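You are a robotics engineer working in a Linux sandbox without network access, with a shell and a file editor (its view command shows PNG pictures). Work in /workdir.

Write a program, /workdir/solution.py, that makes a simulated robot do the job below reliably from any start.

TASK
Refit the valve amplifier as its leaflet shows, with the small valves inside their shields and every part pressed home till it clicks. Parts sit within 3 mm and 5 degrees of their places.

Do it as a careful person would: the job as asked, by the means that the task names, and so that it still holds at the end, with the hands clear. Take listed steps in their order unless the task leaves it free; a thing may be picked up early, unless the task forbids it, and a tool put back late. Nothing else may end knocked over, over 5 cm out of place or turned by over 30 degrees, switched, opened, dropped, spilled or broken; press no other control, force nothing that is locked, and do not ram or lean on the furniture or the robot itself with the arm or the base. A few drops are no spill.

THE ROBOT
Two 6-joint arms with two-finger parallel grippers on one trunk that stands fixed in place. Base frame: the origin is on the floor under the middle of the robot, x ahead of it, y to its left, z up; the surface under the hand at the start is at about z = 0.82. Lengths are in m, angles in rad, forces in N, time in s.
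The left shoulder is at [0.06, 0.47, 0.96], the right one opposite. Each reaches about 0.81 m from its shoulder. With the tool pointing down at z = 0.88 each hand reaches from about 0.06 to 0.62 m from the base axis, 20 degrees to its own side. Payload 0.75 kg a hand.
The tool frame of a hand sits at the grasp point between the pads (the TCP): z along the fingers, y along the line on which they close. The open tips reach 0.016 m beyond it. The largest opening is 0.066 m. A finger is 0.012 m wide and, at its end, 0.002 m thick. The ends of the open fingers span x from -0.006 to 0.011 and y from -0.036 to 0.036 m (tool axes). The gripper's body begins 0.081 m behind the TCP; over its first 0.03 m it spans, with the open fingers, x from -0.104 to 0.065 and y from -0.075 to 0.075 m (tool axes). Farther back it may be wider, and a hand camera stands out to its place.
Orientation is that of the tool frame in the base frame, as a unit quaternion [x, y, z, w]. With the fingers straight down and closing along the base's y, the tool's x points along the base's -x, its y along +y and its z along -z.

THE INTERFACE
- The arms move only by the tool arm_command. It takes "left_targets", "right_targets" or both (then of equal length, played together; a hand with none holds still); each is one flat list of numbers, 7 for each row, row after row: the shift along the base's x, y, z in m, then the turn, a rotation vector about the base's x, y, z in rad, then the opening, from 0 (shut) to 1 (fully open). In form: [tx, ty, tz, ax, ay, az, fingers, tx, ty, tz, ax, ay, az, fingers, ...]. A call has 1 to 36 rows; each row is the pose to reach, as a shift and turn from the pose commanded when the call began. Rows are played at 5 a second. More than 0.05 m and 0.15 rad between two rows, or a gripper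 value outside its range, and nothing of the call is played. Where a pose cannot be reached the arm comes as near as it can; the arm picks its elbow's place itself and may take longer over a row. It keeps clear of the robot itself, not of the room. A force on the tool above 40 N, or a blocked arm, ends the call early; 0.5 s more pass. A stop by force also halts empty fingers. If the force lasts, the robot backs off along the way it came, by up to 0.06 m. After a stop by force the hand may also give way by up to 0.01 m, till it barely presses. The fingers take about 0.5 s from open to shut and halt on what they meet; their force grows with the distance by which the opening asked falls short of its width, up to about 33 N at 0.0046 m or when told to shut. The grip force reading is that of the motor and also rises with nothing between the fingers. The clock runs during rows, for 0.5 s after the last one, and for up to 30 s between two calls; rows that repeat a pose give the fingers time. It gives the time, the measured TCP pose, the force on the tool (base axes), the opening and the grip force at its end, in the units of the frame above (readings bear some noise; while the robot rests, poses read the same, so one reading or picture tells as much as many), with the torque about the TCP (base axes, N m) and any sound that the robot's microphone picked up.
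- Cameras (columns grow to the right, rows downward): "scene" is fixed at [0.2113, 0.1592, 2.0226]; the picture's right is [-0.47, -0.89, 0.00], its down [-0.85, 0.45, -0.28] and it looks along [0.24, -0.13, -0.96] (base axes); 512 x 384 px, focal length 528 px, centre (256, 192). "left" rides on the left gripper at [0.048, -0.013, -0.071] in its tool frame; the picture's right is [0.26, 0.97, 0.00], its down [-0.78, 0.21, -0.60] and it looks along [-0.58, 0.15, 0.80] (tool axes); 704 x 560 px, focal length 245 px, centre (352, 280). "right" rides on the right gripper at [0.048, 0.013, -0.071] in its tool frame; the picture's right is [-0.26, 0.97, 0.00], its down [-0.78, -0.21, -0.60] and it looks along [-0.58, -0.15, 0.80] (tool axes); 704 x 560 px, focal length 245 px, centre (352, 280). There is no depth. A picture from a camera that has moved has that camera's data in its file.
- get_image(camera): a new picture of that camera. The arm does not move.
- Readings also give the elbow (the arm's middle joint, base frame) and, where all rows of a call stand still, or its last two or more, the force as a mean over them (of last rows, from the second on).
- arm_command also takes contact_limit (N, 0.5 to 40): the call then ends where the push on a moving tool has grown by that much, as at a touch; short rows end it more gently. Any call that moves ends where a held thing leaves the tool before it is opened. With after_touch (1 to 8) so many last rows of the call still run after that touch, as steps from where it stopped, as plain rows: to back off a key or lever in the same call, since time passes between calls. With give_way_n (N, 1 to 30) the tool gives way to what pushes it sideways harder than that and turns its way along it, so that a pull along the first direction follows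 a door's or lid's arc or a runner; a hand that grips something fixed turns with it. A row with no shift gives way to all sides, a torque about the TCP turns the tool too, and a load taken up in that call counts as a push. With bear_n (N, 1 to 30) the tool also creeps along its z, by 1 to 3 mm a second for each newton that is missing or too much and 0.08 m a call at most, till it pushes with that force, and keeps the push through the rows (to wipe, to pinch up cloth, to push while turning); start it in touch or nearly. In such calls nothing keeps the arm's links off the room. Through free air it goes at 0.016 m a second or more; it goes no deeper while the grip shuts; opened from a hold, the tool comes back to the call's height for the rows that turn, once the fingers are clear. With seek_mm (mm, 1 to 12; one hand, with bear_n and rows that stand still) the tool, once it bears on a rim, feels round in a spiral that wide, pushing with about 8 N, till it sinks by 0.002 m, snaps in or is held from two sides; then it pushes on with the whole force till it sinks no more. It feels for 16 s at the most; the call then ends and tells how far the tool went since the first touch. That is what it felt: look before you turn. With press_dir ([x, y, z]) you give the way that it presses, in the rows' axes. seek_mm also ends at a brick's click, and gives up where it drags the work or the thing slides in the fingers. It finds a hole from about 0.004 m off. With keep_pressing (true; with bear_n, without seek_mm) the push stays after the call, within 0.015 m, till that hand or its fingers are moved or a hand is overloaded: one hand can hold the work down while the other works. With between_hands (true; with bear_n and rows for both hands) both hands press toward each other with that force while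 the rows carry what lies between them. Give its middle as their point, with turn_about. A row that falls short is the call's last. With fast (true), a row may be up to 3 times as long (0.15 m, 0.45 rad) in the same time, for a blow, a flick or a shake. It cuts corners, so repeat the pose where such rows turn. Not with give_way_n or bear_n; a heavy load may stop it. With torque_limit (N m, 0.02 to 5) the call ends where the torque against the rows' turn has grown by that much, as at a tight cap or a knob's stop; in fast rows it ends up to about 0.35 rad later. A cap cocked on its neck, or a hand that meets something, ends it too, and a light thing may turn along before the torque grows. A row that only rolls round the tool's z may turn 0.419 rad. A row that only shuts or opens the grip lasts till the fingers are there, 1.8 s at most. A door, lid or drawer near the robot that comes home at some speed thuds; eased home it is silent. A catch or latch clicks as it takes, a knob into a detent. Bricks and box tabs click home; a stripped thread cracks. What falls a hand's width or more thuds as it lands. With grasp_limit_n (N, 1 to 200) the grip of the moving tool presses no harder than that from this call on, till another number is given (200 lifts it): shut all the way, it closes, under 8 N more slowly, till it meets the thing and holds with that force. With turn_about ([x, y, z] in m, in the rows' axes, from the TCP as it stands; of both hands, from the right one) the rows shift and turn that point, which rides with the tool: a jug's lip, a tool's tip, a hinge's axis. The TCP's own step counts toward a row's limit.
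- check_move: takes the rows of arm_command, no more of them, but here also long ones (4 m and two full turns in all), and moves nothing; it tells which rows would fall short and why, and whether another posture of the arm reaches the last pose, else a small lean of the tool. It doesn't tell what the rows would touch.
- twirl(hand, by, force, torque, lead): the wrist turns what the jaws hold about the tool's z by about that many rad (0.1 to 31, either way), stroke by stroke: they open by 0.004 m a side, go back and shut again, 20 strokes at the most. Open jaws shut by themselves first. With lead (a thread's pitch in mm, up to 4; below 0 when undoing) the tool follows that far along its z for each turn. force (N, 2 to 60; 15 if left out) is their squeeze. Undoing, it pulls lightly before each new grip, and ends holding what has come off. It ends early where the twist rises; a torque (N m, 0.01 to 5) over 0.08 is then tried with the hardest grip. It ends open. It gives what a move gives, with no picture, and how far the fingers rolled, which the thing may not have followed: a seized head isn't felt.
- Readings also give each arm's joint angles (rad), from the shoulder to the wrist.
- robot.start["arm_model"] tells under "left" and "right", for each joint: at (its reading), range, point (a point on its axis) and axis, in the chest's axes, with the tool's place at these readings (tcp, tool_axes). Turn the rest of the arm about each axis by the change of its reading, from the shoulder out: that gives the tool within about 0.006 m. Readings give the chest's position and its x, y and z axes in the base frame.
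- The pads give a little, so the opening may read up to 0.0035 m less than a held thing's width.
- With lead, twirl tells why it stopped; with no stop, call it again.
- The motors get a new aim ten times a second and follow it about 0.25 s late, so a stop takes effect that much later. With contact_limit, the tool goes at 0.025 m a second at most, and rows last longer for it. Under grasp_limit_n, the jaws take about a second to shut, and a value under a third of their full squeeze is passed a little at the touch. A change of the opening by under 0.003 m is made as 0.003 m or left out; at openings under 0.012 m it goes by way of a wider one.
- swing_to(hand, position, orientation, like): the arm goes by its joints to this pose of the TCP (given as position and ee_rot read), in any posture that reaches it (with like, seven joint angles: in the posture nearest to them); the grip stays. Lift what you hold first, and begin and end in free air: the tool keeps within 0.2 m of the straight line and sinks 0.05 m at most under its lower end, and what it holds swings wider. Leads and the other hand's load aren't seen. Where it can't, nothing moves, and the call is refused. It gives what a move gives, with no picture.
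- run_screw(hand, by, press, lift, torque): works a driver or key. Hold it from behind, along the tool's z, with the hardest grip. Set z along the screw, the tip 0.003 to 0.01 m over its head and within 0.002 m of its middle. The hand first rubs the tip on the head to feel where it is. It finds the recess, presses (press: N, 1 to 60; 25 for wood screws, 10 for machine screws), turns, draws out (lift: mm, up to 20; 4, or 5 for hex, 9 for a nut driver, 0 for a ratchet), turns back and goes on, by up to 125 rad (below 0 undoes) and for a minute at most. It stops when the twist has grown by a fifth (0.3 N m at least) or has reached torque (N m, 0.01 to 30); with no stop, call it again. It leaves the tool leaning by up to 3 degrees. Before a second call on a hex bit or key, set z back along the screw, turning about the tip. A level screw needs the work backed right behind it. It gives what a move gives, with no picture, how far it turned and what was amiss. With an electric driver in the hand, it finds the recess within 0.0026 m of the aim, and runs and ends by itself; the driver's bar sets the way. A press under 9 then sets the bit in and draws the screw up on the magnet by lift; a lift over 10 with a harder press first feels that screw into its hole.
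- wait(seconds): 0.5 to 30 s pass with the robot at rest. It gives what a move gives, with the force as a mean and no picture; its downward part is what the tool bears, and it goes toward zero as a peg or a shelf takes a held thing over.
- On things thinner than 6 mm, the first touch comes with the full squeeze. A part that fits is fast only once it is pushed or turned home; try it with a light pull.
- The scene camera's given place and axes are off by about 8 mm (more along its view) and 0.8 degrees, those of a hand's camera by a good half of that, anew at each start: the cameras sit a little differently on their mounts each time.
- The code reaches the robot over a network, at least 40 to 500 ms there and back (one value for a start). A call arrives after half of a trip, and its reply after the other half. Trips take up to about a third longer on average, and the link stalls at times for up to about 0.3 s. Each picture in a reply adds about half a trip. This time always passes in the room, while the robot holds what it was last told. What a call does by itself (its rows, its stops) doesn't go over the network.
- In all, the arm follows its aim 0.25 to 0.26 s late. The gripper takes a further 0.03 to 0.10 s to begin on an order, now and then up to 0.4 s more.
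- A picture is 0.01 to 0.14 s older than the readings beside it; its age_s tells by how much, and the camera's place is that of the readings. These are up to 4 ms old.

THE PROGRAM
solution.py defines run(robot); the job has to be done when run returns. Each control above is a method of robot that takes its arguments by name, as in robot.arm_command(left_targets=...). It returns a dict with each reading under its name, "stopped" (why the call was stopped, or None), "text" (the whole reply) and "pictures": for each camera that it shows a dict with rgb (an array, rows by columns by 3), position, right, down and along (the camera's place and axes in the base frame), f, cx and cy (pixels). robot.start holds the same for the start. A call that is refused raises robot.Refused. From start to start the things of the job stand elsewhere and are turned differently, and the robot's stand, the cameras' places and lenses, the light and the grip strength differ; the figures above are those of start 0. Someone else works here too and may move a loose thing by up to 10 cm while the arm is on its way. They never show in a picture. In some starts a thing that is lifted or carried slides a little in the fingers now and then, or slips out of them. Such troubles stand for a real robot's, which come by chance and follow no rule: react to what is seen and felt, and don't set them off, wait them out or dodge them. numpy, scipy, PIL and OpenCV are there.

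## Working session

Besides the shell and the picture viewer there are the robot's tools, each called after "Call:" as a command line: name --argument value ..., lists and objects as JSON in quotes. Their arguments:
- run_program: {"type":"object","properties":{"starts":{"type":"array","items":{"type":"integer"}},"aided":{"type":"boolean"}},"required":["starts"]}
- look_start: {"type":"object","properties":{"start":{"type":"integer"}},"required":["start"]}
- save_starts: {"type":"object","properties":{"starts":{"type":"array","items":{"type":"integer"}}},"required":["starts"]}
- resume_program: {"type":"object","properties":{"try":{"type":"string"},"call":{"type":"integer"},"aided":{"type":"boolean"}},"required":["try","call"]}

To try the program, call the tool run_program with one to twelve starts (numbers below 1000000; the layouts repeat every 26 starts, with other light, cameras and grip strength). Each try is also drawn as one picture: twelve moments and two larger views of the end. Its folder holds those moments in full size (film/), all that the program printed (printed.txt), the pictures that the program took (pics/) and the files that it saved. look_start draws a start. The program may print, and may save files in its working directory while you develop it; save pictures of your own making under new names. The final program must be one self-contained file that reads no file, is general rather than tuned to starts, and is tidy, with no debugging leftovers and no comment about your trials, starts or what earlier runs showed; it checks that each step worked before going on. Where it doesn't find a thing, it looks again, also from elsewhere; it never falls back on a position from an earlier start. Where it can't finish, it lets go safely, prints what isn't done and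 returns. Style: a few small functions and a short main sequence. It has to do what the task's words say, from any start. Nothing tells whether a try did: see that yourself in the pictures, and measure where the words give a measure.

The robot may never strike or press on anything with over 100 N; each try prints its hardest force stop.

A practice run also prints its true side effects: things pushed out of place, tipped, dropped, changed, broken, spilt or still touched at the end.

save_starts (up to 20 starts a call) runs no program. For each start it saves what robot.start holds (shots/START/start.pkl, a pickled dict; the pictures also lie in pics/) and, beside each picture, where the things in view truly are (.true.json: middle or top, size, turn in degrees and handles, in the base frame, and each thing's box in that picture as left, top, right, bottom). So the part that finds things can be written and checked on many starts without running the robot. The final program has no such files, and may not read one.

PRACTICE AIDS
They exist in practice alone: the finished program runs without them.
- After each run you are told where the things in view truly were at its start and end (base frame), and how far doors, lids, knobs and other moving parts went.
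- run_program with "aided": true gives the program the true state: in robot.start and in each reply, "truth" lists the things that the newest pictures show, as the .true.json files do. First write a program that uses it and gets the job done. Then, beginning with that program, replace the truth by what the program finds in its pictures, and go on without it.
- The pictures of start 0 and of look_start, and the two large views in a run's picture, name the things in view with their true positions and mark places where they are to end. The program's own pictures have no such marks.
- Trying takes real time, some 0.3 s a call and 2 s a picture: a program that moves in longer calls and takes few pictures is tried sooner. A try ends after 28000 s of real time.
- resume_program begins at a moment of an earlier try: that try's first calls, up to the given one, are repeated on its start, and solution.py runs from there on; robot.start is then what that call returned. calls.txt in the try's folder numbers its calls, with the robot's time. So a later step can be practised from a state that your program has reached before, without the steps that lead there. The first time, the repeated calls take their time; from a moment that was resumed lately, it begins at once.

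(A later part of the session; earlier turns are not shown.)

```bash
cd /workdir && sed -n 520,1050p solution.py
```

```text
                return chassis
    raise Trouble("the chassis was not found")


# ---------------------------------------------------------------- the things on the bench

def pieces_of(outline):
    return [(MM * np.array(a[:2]), MM * np.array(b[:2]), a[2]) for a, b in zip(outline, outline[1:])]


def electrodes(low, high, anode, disc):
    """The outline of a valve's anode between its two mica discs."""
    return [(low, disc, "glass"), (low, anode, "anode"), (high, anode, "glass"), (high, disc, "glass"), (high, 0)]


class Kind:
    """A kind of part. Its outline is turned about its axis: height, radius and the material from there on (mm)."""

    def __init__(self, name, outline, holds=(), depth=0, seat=0, travel=0, rack=0, inside=(), rocks=0.0):
        self.name, self.rocks = name, rocks  # a part with a belly may lie this far off level
        self.shell = pieces_of(outline)
        self.pieces = self.shell + pieces_of(inside)  # with what shows through its glass
        self.length, self.radius = MM * np.max([point[:2] for point in outline], 0)
        self.flat_top, self.stands = outline[-1][0] == outline[-2][0], not rack
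        bulks = [((a[0] + b[0]) / 2, (b[0] - a[0]) * (a[1] + b[1]) ** 2) for a, b, _ in self.shell]
        self.bulk = np.average([height for height, _ in bulks], weights=[size for _, size in bulks])
        self.holds, self.depth = MM * np.array(holds), MM * depth  # heights to grip at, and how near the fingertips
        self.seat, self.travel = DECK + MM * seat, MM * travel  # where its foot ends, and from how far above it enters
        self.rack = MM * rack  # how deep it stands in its board

    @functools.cache
    def skin(self, spacing):
        """Points all over its surface."""
        rings = np.vstack([np.linspace(a, b, int(norm(b - a) / spacing) + 2) for a, b, _ in self.shell])
        return np.vstack([r * level(np.linspace(0, 2 * np.pi, int(6.3 * r / spacing) + 1)) + h * UP for h, r in rings])


RED = Kind("red-based valve",
           [(0, 0, "chrome"), (0, 9, "chrome"), (9, 9, "red"), (9, 15.5, "red"), (28.4, 15.5, "red"),
            (29, 13.7, "glass"), (48.3, 19, "glass"), (59, 18.3, "glass"), (88, 13.3, "getter"),
            (94.5, 11, "getter"), (97.7, 6, "getter"), (99, 0)],
           inside=electrodes(34.5, 82, 5.8, 11.5), holds=[58], depth=7, seat=4, travel=9, rack=9, rocks=0.08)
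CAPACITOR = Kind("blue capacitor",
                 [(0, 0, "chrome"), (0, 8.5, "chrome"), (9.5, 8.5, "blue"), (9.5, 15, "blue"), (64, 15, "blue"),
                  (65, 12, "lid"), (65, 0)], holds=[40, 54], depth=8, seat=4, travel=9, rack=9)
BLACK = Kind("black-based valve",
             [(0, 0, "chrome"), (0, 9, "chrome"), (9, 9, "black"), (9, 15.5, "black"), (28.4, 15.5, "black"),
              (29, 14.2, "glass"), (75.9, 14, "getter"), (82, 11, "getter"), (85.2, 5.5, "getter"), (86, 0)],
             inside=electrodes(34.6, 69.9, 6, 12), holds=[48, 64], depth=8, seat=4, travel=9, rack=9)
SMALL = Kind("small valve",
             [(0, 0, "chrome"), (0, 6, "chrome"), (6.3, 6, "glass"), (6.3, 10.2, "glass"), (44.3, 10, "getter"),
              (49.9, 7.7, "getter"), (52.2, 1.5, "glass"), (54, 0)],
             inside=electrodes(12.2, 37.2, 4.2, 8.5), holds=[17, 27, 38], depth=11, seat=6, travel=6, rack=7)
SHIELD = Kind("valve shield",
              [(0, 0, "hollow"), (0, 12.3, "steel"), (0, 13.6, "steel"), (61.6, 13.4, "steel"), (64.2, 11.4, "steel"),
               (64.2, 4.4, "hollow"), (64.2, 0)], holds=[16, 33, 48], depth=8, seat=2, travel=58)
JEWEL = Kind("red pilot jewel",
             [(0, 0, "chrome"), (0, 2.5, "chrome"), (7, 2.5, "chrome"), (7, 9.5, "chrome"), (20, 9.2, "ruby"),
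              (25.2, 8, "ruby"), (30, 4, "ruby"), (31, 0)], holds=[15], depth=12, seat=6, travel=6, rack=7)
CREAM = Kind("cream knob",
             [(0, 0, "black"), (0, 3.3, "cream"), (0, 16.1, "cream"), (15.9, 15.5, "cream"), (18, 13.4, "cream"),
              (18, 9, "brass"), (18, 0)], holds=[9, 11], depth=12, seat=5, travel=11)
BROWN = Kind("brown knob",
             [(0, 0, "black"), (0, 3.3, "brown"), (0, 12.3, "brown"), (15.6, 11.7, "brown"), (18, 9.6, "brown"),
              (18, 7.3, "brass"), (18, 0)], holds=[9, 11], depth=12, seat=5, travel=11)
SOCKET = Kind("socket", [(0.9, 16.4, "cream"), (11.5, 16.4, "lid"), (11.5, 9.7, "black"), (11.5, 0)])
SMALL_SOCKET = Kind("small socket", [(0.9, 11.2, "cream"), (11.5, 11.2, "lid"), (11.5, 6.7, "black"), (11.5, 0)])
SPINDLE = Kind("spindle", [(0.6, 6, "brass"), (3.8, 6, "brass"), (3.8, 3, "chrome"), (16, 3, "chrome"), (16, 0)])

SPINDLES = MM * np.array([[-58.8, 48.5], [-58.8, -21.0], [-58.8, -90.8]])
# The leaflet's steps, in its order: what goes where on the chassis.
LEAFLET = [(RED, RINGS[0, :2]), (CAPACITOR, RINGS[1, :2]), (BLACK, RINGS[2, :2]), (BLACK, RINGS[3, :2]),
           (SMALL, RINGS[4, :2]), (SMALL, RINGS[5, :2]), (SHIELD, RINGS[4, :2]), (SHIELD, RINGS[5, :2]),
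           (JEWEL, RINGS[6, :2]), (CREAM, SPINDLES[0]), (BROWN, SPINDLES[1]), (BROWN, SPINDLES[2])]

# Blocks as x from and to, y from and to, and height over the bench (mm, in the chassis's frame).
CHASSIS_BLOCKS = [(-80, 80, -140, 140, 40), (38, 80, 66, 134, 88), (38, 80, -136, -86, 88)]
FURNITURE = [(-87, 230, 445, 685, 47), (66, 350, 183, 387, 31), (140, 350, 183, 387, 310),  # scale and scanner
             (100, 320, -485, -295, 70), (200, 320, -615, -235, 200)]  # sealer
LEAFLET_BLOCK, LEAFLET_SLOPE = (126, 340, -222, 172, 1), 1.6
BOARD_BLOCK = (-55, 55, -102.5, 102.5, 18)
BOARD_HOLES = {"left": MM * np.array(combinations([-29, 29], [-72, 0, 72], [0])).T,
               "right": MM * np.array([[27, -76, 0]])}


class Part:
    """A part at a pose: the middle of its foot, and the direction from there to its top."""

    def __init__(self, kind, foot, axis):
        self.kind, self.foot, self.axis = kind, np.asarray(foot, float), np.asarray(axis, float)

    def carried(self, place, axes):
        """From a tool's frame into the base frame."""
        return Part(self.kind, place + axes @ self.foot, axes @ self.axis)

    def within(self, place, axes):
        return self.carried(-place @ axes, axes.T)

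    def turned_over(self):
        """End for end, with its bulk in the same place."""
        return Part(self.kind, self.foot + 2 * self.kind.bulk * self.axis, -self.axis)

    @property
    def middle(self):
        return self.foot + self.axis * self.kind.length / 2

    @property
    def top(self):
        return self.foot + self.axis * self.kind.length

    @property
    def pose(self):
        return np.r_[self.middle, self.axis]

    def skin(self, spacing):
        return self.foot + self.kind.skin(spacing) @ frame_along(self.axis).T


class Relief:
    """The height of everything on the bench, for telling how clear of it points are."""

    CORNER, SHAPE, UNIT = np.array([0.0, -0.85]), (920, 1700), 0.1 * MM
    MARGINS = MM * np.array([0, 1, 2, 4, 7, 12, 20])

    def __init__(self, blocks, skins):
        top = np.zeros(self.SHAPE, np.int16)
        for pose, (x0, x1, y0, y1, height) in sorted(blocks, key=lambda block: block[1][4]):
            corners = on_chassis(pose, MM * np.array([[x0, y0, 0], [x1, y0, 0], [x1, y1, 0], [x0, y1, 0]]))
            cv2.fillConvexPoly(top, np.array(self.cell(corners)[::-1], np.int32).T.copy(), MM * height / self.UNIT)
        for points in skins:
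            np.maximum.at(top, self.cell(points), np.int16((points[:, 2] - TABLE) / self.UNIT))
        self.tops = [top]
        for growth in np.rint(np.diff(self.MARGINS) / MM).astype(int):
            disc = np.hypot(*np.mgrid[-growth:growth + 1, -growth:growth + 1]) < growth + 0.4
            self.tops.append(cv2.dilate(self.tops[-1], disc.astype(np.uint8)))

    def cell(self, points):
        return tuple(np.clip(np.rint((points[..., k] - self.CORNER[k]) / MM).astype(int), 0, self.SHAPE[k] - 1)
                     for k in range(2))

    def height(self, points, grown=0):
        return TABLE + self.UNIT * self.tops[grown][self.cell(points)]

    def clearance(self, points):
        """About the distance to the nearest thing, up to the largest margin; below zero inside a thing."""
        room = np.full(points.shape[:-1], self.MARGINS[-1])
        near = points[..., 2] - self.height(points, -1) < room
        cells, z = self.cell(points[near]), points[near][:, 2] - TABLE
        room[near] = np.max([np.minimum(margin, z - self.UNIT * top[cells])
                             for margin, top in zip(self.MARGINS, self.tops)], 0)
        return room

    def in_sight(self, eyes, points):
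        """Whether the straight way between them is free."""
        shares = np.array([0.03, 0.06, 0.1, 0.15, 0.2, 0.26, 0.33, 0.42, 0.55])[:, None]
        line = points[..., None, :] + shares * (eyes - points)[..., None, :]
        return np.all(line[..., 2] > self.height(line) - MM, -1)


class Bench:
    """What is known of the room: the poses of the furniture, the chassis and the boards, and the parts."""

    def __init__(self, chassis):
        self.room, self.chassis, self.boards, self.parts = chassis, chassis, {}, []
        self.done, self.silent = [], set()  # the steps whose parts are in place, and those that gave no click
        self.misses = []  # where a closer look showed no part

    def seat(self, step):
        """The part of a step of the leaflet, at its place."""
        kind, place = LEAFLET[step]
        return Part(kind, on_chassis(self.chassis, [*place, kind.seat]), UP)

    def uncovered(self):
        """The steps done whose parts have no other part over them."""
        return sorted({tuple(LEAFLET[step][1]): step for step in sorted(self.done)}.values())

    def all_parts(self):
        return self.parts + [self.seat(step) for step in self.done]

    def landmarks(self):
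        """What shows at each place on the chassis: the part put there last, else the socket or spindle."""
        kinds = {tuple(ring[:2]): SOCKET if ring[2] > 0.012 else SMALL_SOCKET for ring in RINGS}
        kinds.update({tuple(place): SPINDLE for place in SPINDLES})
        kinds.update({tuple(LEAFLET[step][1]): LEAFLET[step][0] for step in sorted(self.done)})
        return [(kind, np.r_[place, kind.seat + kind.length / 2]) for place, kind in kinds.items()]

    def fixtures(self):
        """The furniture and the chassis, each block with its pose."""
        return ([(self.room, block) for block in FURNITURE + [LEAFLET_BLOCK]]
                + [(self.chassis, block) for block in CHASSIS_BLOCKS])

    def leaflet_steps(self, foot):
        """The leaning leaflet as blocks. It stands behind any part that touches it."""
        _, end, right, left, _ = LEAFLET_BLOCK
        for part in self.parts:
            x, y, z = (part.skin(3 * MM) - [*self.room[:2], TABLE]).T / MM
            foot = np.max((x - z / LEAFLET_SLOPE)[(y > right) & (y < left)], initial=foot)
        return [(x, end, right, left, LEAFLET_SLOPE * (x + 1 - foot)) for x in np.arange(foot, end - 50, 2)]

    def relief(self, without=(), extra=(), skins=(), leaflet=LEAFLET_BLOCK[0]):
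        blocks = self.fixtures() + [(self.room, block) for block in [*self.leaflet_steps(leaflet), *extra]]
        blocks += [(pose, BOARD_BLOCK) for pose in self.boards.values()]
        things = self.all_parts() + [Part(kind, on_chassis(self.chassis, [*middle[:2], DECK]), UP)
                                     for kind, middle in self.landmarks() if kind in (SOCKET, SMALL_SOCKET, SPINDLE)]
        return Relief(blocks, [thing.skin(0.7 * MM) for thing in things if thing not in without] + list(skins))

    def ground(self, without=()):
        """What a part may rest on, with the leaflet as far back as it may stand."""
        return self.relief(without, leaflet=LEAFLET_BLOCK[0] + 14)


# ---------------------------------------------------------------- the hand's shape, and ways that keep it clear

# Cuts through a finger: z, x from and to, and thickness (mm, in the tool's frame).
FINGER_CUTS = np.array([(-75, -23, 26, 32), (-50, -28, 33, 32), (-24, -18, 22, 20), (0, -8, 13, 8), (16, -4, 9, 2.5)])
PAD_MIDDLE = np.array([2.5 * MM, 0, 0])
# The rail and its plate, the camera (as on the right hand), the motor's housing, the body and the wrist.
HAND_BOXES = [((-25, -76, -101), (25, 76, -75)), ((-33, -76, -102), (33, 76, -97)), ((38, 1, -125), (66, 24, -71)),
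              ((-112, -23, -143), (-40, 23, -97)), ((-40, -28, -210), (30, 28, -100))]


def box_skin(low, high):
    grid = np.array(combinations(*[np.linspace(a, b, int((b - a) / 11) + 2) for a, b in zip(low, high)])).T
    return grid[np.any((grid == low) | (grid == high), 1)]


def finger_skin():
    points = []
    for z in (16, 12, 6, 0, -8, -16, -24, -32, -41, -50, -62, -75):
        x0, x1, thickness = [np.interp(z, FINGER_CUTS[:, 0], column) for column in FINGER_CUTS.T[1:]]
        points.append(box_skin((x0, 0, z - 1), (x1, thickness, z))[1::2])
    return MM * np.vstack(points)


FINGER = finger_skin()
BODY = MM * np.vstack([box_skin(*box) for box in HAND_BOXES])
FOREARM = 0.04 * np.vstack([level(np.arange(4) * np.pi / 2), -UP])  # round each point of its middle line


def fingers(opening):
    return [(FINGER + [0, opening / 2, 0]) * [1, side, 1] for side in (1, -1)]


def hand_skin(arm, opening):
    return np.vstack(fingers(opening) + [BODY * [1, arm.side, 1]])


def placed(points, places, axes):
    """Points of the tool's frame at each of several poses."""
    return places[..., None, :] + points @ np.swapaxes(axes, -1, -2)


def with_forearm(arm, skin, way):
    """Points of the tool's frame, and others round the forearm, at each posture of a way."""
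    places, axes, joints, _ = arm.chain(way)
    forearm = np.linspace(joints[:, 4], joints[:, 2], 16, axis=1)[:, 2:, None] + FOREARM
    return np.concatenate([placed(skin, places, axes), forearm.reshape(len(way), 14 * len(FOREARM), 3)], 1)


def room_along(arm, relief, skin, way):
    """How clear each of these points is at each posture."""
    return np.concatenate([relief.clearance(with_forearm(arm, skin, part))
                           for part in np.array_split(way, len(way) // 200 + 1)])


def straight(arm, q, shift):
    """The way that shifts the tool from q without turning it."""
    place, axes = arm.forward(q)
    places = np.linspace(place, place + shift, int(norm(shift) / 0.006) + 2)
    return np.vstack([q, arm.inverse(places[1:], axes, reserve=True)])


def smooth(way):
    return bool(np.all(abs(np.diff(way, axis=0)) < 0.25))


def exits(arm, q):
    """Straight ways up and back from a pose."""
    place, axes = arm.forward(q)
    backs = [-np.sign(axes[2, 0] + 1e-9) * np.cross(UP, axes[:, 1]), unit((arm.shoulder - place) * [1, 1, 0])]
    shifts = [up * UP + back * way for way in backs for up, back in
              ((0.01, 0.05), (0.03, 0.03), (0.03, 0.1), (0.06, 0.06), (0.1, 0.04), (0.1, 0.1), (0.15, 0.15))]
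    shifts += [up * UP for up in (0.03, 0.06, 0.1, 0.14)] + [-0.06 * axes[:, 2], -0.12 * axes[:, 2]]
    ways = [straight(arm, q, shift) for shift in shifts if np.isfinite(arm.inverse(place + shift, axes)[0])]
    return [q[None]] + [way for way in ways if smooth(way)]


def find_way(arm, relief, skin, start, goal):
    """A way between two poses that gains room toward its middle, with the room along it; None if there is none."""
    at_ends = room_along(arm, relief, skin, np.array([start, goal]))
    floors = np.minimum(at_ends, at_ends.min(1, keepdims=True).clip(2 * MM)) - MM

    def rated(way, before, after):
        """For a piece of the way with so much before and after it: its length, its room, and what that lacks."""
        run = np.r_[0, np.cumsum(arm.lengths(way))] if len(way) > 1 else np.zeros(1)
        room, from_ends = room_along(arm, relief, skin, way), np.array([before + run, after + run[-1] - run])
        wanted = np.min(floors[:, None] + 0.1 * from_ends[..., None], 0).clip(max=0.018)
        blocked = np.any(room < floors.min(0).clip(max=2 * MM))
        return way, run[-1], room.min(1), np.inf if blocked else max(np.max(wanted - room), 0)

    outs = [rated(way, 0, np.inf) for way in exits(arm, start)]
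    intos = [rated(way[::-1], np.inf, 0) for way in exits(arm, goal)]
    options = [(out[1] + into[1] + 0.4 * norm((out[0][-1] - into[0][0])[:3]) + 0.3 * len(via)
                + 200 * max(out[3], into[3]), out, into, via)
               for out in outs for into in intos for via in ([], [arm.rest])]
    best, best_cost = None, np.inf
    for count, (cost, out, into, via) in enumerate(sorted(options, key=lambda option: option[0])):
        if cost >= best_cost or best and count > 150:
            break
        stops = [out[0][-1], *via, into[0][0]]
        middle, _, room, lack = rated(np.vstack([arm.between(a, b) for a, b in zip(stops, stops[1:])]), out[1], into[1])
        if cost + 200 * lack < best_cost:
            best, best_cost = (np.vstack([out[0], middle, into[0]]), np.r_[out[2], room, into[2]]), cost + 200 * lack
    return best


def travel(arm, relief, goal, short=0.0):
    """Takes the hand to a pose, or to some way short of it, the slower the less room there is.
    A hand that finds no way draws back to where it has most room."""
    skin = np.vstack([hand_skin(arm, max(arm.width, arm.opening))] + ([arm.held.skin(5 * MM)] if arm.held else []))
    found = find_way(arm, relief, skin, arm.joints, goal) if np.isfinite(goal[0]) else None
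    if found is None:
        arm.move(max(exits(arm, arm.joints), key=lambda way: room_along(arm, relief, skin, way).min(1).mean()), 0.006)
        raise Trouble("there is no free way for the " + arm.name + " hand")
    way, room = found
    count = max(np.sum(np.cumsum(arm.lengths(way)[::-1]) >= short) + 1, 2)
    steps = np.interp(minimum_filter(room, 7), [0.004, 0.02], [0.008, 0.024 if arm.held else 0.035])
    arm.move(way[:count], steps[:count])


def arm_skin(arm):
    """Points round a hand and its forearm as they stand, with some room to spare."""
    place, axes, joints, _ = arm.chain(arm.joints)
    spare = np.vstack([0.015 * level(np.arange(4) * np.pi / 2)])
    forearm = np.linspace(joints[2], joints[4], 20)[:, None] + 3 * spare
    return np.vstack([forearm, placed(hand_skin(arm, arm.width), place, axes)[:, None] + spare]).reshape(-1, 3)


# ---------------------------------------------------------------- choosing and taking views

def hand_mask(eye, opening):
    """Zero where the fingers hide the room, and at the picture's edge."""
    mask = np.zeros(eye.rgb.shape[:2], np.uint8)
    mask[4:-4, 4:-4] = 1
    for points in fingers(opening):
        outline = cv2.convexHull(np.clip(eye.pixel(points), -9999, 9999).astype(np.int32))
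        cv2.fillConvexPoly(mask, outline, 0)
        cv2.polylines(mask, [outline], True, 0, 14)
    return mask


def unobstructed(eyes, points, screen):
    """Whether the way from each eye to each point keeps clear of the points of a screen."""
    rays, others = unit(eyes - points), screen[:, None] - points
    along = np.einsum("epk,spk->esp", rays, others)
    return ~np.any((along > 0.004) & (dot(others, others) - along ** 2 < 0.006 ** 2), 1)


def choose_views(arm, relief, sight, points, count, distances, taken=(), facing=UP, screen=np.zeros((0, 3))):
    """Reachable poses whose pictures, together with those taken, show the points from near by and from many sides.
    The hand keeps clear of one relief; the other, and the screen, tell what hides the points."""
    size, eye = 3000, arm.eye
    aims = points[CHANCE.integers(len(points), size=size)]
    turns = tool_axes(heading(aims - arm.shoulder) + CHANCE.uniform(-1.3, 1.3, size), CHANCE.uniform(-0.2, 0.85, size))
    turns = turns @ rot_z(CHANCE.uniform(-0.6, 0.6, size))
    gazes = unit(CHANCE.uniform([-0.35, -0.5, 1], [0.05, 0.5, 1], (size, 3))) * CHANCE.uniform(*distances, (size, 1))
    places = aims - dot(turns, (eye.place + gazes)[:, None])
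    q = arm.inverse(places, turns)
    q = q[np.isfinite(q[:, 0])][:400]
    q = q[room_along(arm, relief, hand_skin(arm, MAX_OPENING), q).min(1) > 0.018]
    if not len(q):
        return []
    places, turns = arm.forward(q)
    eyes = placed(eye.place[None], places, turns)
    pixels = eye.pixel((points - places[:, None]) @ turns)
    columns, rows = np.moveaxis(np.clip(pixels, 0, 2 * eye.middle).astype(int), -1, 0)
    clear = cv2.erode(hand_mask(eye, arm.opening), np.ones((25, 25), np.uint8))
    seen = (clear[rows, columns] > 0) & sight.in_sight(eyes, points) & unobstructed(eyes, points, screen)

    def knowledge(rays, seen):
        spread = np.eye(3) - unit(rays)[..., None] * unit(rays)[..., None, :]
        worth = seen * np.minimum(0.16 / norm(rays), 1) ** 2 * dot(unit(rays), facing).clip(0)
        return spread * worth[..., None, None]

    trust = np.interp(q[:, 2:3], [0.6, 0.8], [0.25, 1])  # a stretched arm's camera is placed less surely
    gains, chosen = knowledge(eyes - points, seen * trust), []
    known = 0.03 * np.eye(3) + sum(knowledge(view.place - points, view.shows(points)) for view in taken)
    for _ in range(min(count, len(q))):
        chosen.append(np.argmax(np.log(np.linalg.det(known + gains)).sum(1)))
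        known, gains[chosen[-1]] = known + gains[chosen[-1]], 0
    return list(q[chosen])


def tour(arm, relief, poses):
    """Pictures from these poses, taking the nearest next."""
    views = []
    while poses:
        goal = poses.pop(int(np.argmin([arm.lengths(np.array([arm.joints, q]))[0] for q in poses])))
        travel(arm, relief, goal)
        views.append(look(arm))
    return views


# ---------------------------------------------------------------- what a picture says

# Brightness, warmth and redness beside the wood's: means, spreads, and the share that looks like background.
MATERIALS = {
    "chrome": (-0.6, -0.35, 0.11, 0.65, 0.17, 0.07, 0.2), "getter": (-0.95, -0.41, 0.13, 0.7, 0.16, 0.05, 0.18),
    "steel": (0.15, -0.41, 0.14, 0.55, 0.11, 0.04, 0.1), "lid": (0.35, -0.35, 0.15, 0.3, 0.1, 0.04, 0.1),
    "mirror": (-0.44, -0.12, 0.04, 0.38, 0.17, 0.06, 0.4), "hollow": (-1.1, -0.54, 0.12, 0.7, 0.2, 0.07, 0.05),
    "glass": (-0.5, -0.32, 0.08, 0.38, 0.13, 0.04, 0.3), "anode": (-0.78, -0.38, 0.08, 0.33, 0.13, 0.04, 0.06),
    "black": (-1.7, -0.35, 0.06, 0.45, 0.22, 0.1, 0.06), "red": (-1.45, 0.44, 0.58, 0.45, 0.2, 0.22, 0.05),
    "ruby": (-1.0, 0.77, 1.36, 0.45, 0.38, 0.5, 0.05), "blue": (-1.0, -1.1, 0.32, 0.5, 0.35, 0.08, 0.05),
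    "cream": (0.28, -0.18, 0.03, 0.36, 0.07, 0.04, 0.4), "brown": (-1.28, 0.04, 0.33, 0.42, 0.2, 0.13, 0.05),
    "brass": (-0.5, 0.48, -0.35, 0.65, 0.18, 0.13, 0.15)}
CODES = {material: code for code, material in enumerate(MATERIALS)}
WOOD = [(0, 0.03, -0.01, 0.18, 0.06, 0.025), (-0.3, -0.04, 0.02, 0.55, 0.08, 0.035)]
WOOD_COLOUR, SHADE = np.float32([4.93, 1.49, -0.16]), (-1.0, -0.22, 0.06, 0.45, 0.1, 0.04)
PAINTS = [(-0.7, -0.56, 0.09, 0.55, 0.17, 0.08), (0.3, -0.29, 0.13, 0.28, 0.09, 0.03), (-0.9, -0.4, 0, 0.7, 0.3, 0.2)]
SIGHT_ANGLES = np.linspace(0.01, np.pi - 0.01, 46)


def likelihood(colours, material):
    mean, spread = np.array(material[:6], np.float32).reshape(2, 3)
    gaps = (colours - mean) / spread
    return (1 + dot(gaps, gaps) / 6) ** -4.5 / spread.prod()


def block_depth(camera, rays, pose, block):
    """How far along the view each ray enters a block."""
    turn, bounds = rot_z(pose[2]), MM * np.array([block[:2], block[2:4], (-9, block[4])])
    start = (camera.place - [pose[0], pose[1], TABLE]) @ turn
    along = np.moveaxis(rays @ turn, -1, 0) + 1e-9
    crossings = [(bounds[k, :, None, None] - start[k]) / along[k] for k in range(3)]
    enters, leaves = np.max([c.min(0) for c in crossings], 0), np.min([c.max(0) for c in crossings], 0)
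    return np.where((enters < leaves) & (enters > 0), enters, np.inf)


class View(Camera):
    """A calibrated picture with the evidence in it."""

    def __init__(self, camera, mask):
        super().__init__(camera.place, camera.axes, camera.focal, camera.rgb)
        self.mask = mask
        self.find_edges()

    def shows(self, points):
        return self.sample(self.mask, points[None])[0] > 0

    def logarithm(self):
        return np.log(cv2.GaussianBlur(self.rgb.astype(np.float32), (0, 0), 0.8) + 8)

    def find_edges(self):
        """The edges' strength times the cosine and sine of twice their normal's angle."""
        dx, dy = (cv2.Sobel(self.logarithm(), -1, *order, scale=1 / 8) for order in ((1, 0), (0, 1)))
        doubled = np.stack([dot(dx, dx) - dot(dy, dy), 2 * dot(dx, dy)], -1)
        strength = np.sqrt(norm(doubled)) + 1e-6
        crest = (strength / cv2.dilate(strength, np.ones((3, 3)))) ** 3
        edges = doubled * (self.mask * crest / strength / (strength + 0.06))[..., None]
        self.edges = [(127 * cv2.GaussianBlur(edges, (0, 0), blur)).astype(np.int8) for blur in (0.6, 2.0)]

    def colours(self, bench):
        """Sets how far off the solid things are. Gives each pixel's colour, whether it ought to show wood,
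        and whether that lies in the chassis's shade."""
        size = self.rgb.shape[1::-1]
        rays = self.ray(np.stack(np.meshgrid(*[np.arange(1.5, n, 4) for n in size]), -1))
        table = (self.place[2] - TABLE) / np.maximum(-rays[..., 2], 1e-3)
        wood = np.min([table] + [block_depth(self, rays, pose, BOARD_BLOCK) for pose in bench.boards.values()], 0)
        fixed = np.min([block_depth(self, rays, *fixture) for fixture in bench.fixtures()], 0)
        self.depth = np.minimum(wood, fixed).astype(np.float32)
        x, y = (self.place[k] + rays[..., k] * wood - bench.room[k] for k in range(2))
        wooden = cv2.erode(np.uint8((wood < fixed) & (wood < 0.7) & (abs(x + 0.11) < 0.29)), np.ones((2, 2)))
        wooden, shaded = (cv2.resize(np.uint8(mask), size, interpolation=cv2.INTER_NEAREST) > 0
                          for mask in (wooden, (abs(x) < 0.11) & (abs(y) < 0.18)))
        colours = self.logarithm() @ np.float32([[0.33, 1.07, 1], [0.34, 0.07, -2], [0.33, -0.93, 1]])
        sample = colours[wooden & (self.mask > 0)]
        return colours - (np.median(sample, 0) if len(sample) > 2000 else WOOD_COLOUR), wooden, shaded

    def study(self, bench):
        """Sets how much likelier each material is at each pixel than the background."""
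        colours, wooden, shaded = (image[::2, ::2] for image in self.colours(bench))
        background = np.mean([likelihood(colours, wood) for wood in WOOD], 0)
        background += 0.5 * shaded * likelihood(colours, SHADE)
        background += ~wooden * np.mean([likelihood(colours, paint) for paint in PAINTS], 0)
        self.odds = np.zeros((len(MATERIALS),) + wooden.shape, np.int8)
        for code, material in enumerate(MATERIALS.values()):
            odds = material[6] + (1 - material[6]) * (likelihood(colours, material) + 0.3) / (background + 0.3)
            telling = wooden & (self.rgb[::2, ::2, 0] < 250) | (abs(material[2]) > 0.2)
            self.odds[code] = 127 * np.tanh(np.log(np.where(telling, odds, np.minimum(odds, 1.5))) / 2.5)

    def without(self, parts, skins=()):
        """The same view with these things explained: they hide what is behind them and support nothing else."""
        view = copy.copy(self)
        view.depth, covered = self.depth.copy(), np.zeros(self.odds.shape[1:], np.uint8)
        for skin in [part.skin(4 * MM) for part in parts] + list(skins):
            depths = (skin - self.place) @ self.axes[:, 2]
            if depths.min() > 0.01:
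                cv2.fillConvexPoly(covered, cv2.convexHull(np.int32(self.pixel(skin) / 2)), 1)
                for third in np.array_split(np.arange(len(skin)), 3):
                    outline = cv2.convexHull(np.int32(self.pixel(skin[max(third[0] - 12, 0):third[-1] + 12]) / 4))
                    drawn = cv2.fillConvexPoly(view.depth.copy(), outline, depths[third].mean())
                    view.depth = np.minimum(view.depth, drawn)
        view.odds = np.where(covered, np.clip(self.odds, -60, 20), self.odds)
        return view

    def locate(self, points):
        """The points' pixels, their rows and columns, and whether nothing hides them."""
        v = (points - self.place.astype(np.float32)) @ self.axes.astype(np.float32)
        pixels = v[..., :2] / np.maximum(v[..., 2:], 1e-3) * np.float32(self.focal) + self.middle.astype(np.float32)
        columns, rows = (np.clip(pixels[..., k] + 0.5, 0, self.mask.shape[1 - k] - 1).astype(int) for k in range(2))
        in_front = v[..., 2] < self.depth[rows >> 2, columns >> 2] + 0.003
        return pixels, rows, columns, (self.mask[rows, columns] > 0) & in_front

    def edge_along(self, rows, columns, directions, coarse):
        """Up to 1 where an edge runs in the given direction, down to -1 where one runs across it."""
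        (dx, dy), (cosine, sine) = np.moveaxis(directions, -1, 0), np.moveaxis(self.edges[coarse][rows, columns], -1, 0)
        return (cosine * (dy * dy - dx * dx) - sine * (2 * dx * dy)) / (127 * (dx * dx + dy * dy) + 1e-6)


def look(arm):
    return View(arm.look(), hand_mask(arm.eye, arm.width + MM))


@functools.cache
def appearance(kind):
    """For each angle between its axis and the line of sight: points on its faces with their materials and area,
    and points on its contours with their directions and length. The eye is in the x-z plane."""
    heights, count = np.arange(0, kind.length, 0.2 * MM), 96 if len(kind.pieces) < 10 else 224
    opaque = np.max([np.interp(heights, (a[0], b[0]), (a[1], b[1]), 0, 0)
                     for a, b, material in kind.pieces if material != "glass"], 0)
    around = np.linspace(0, 2 * np.pi, 48, endpoint=False)
```

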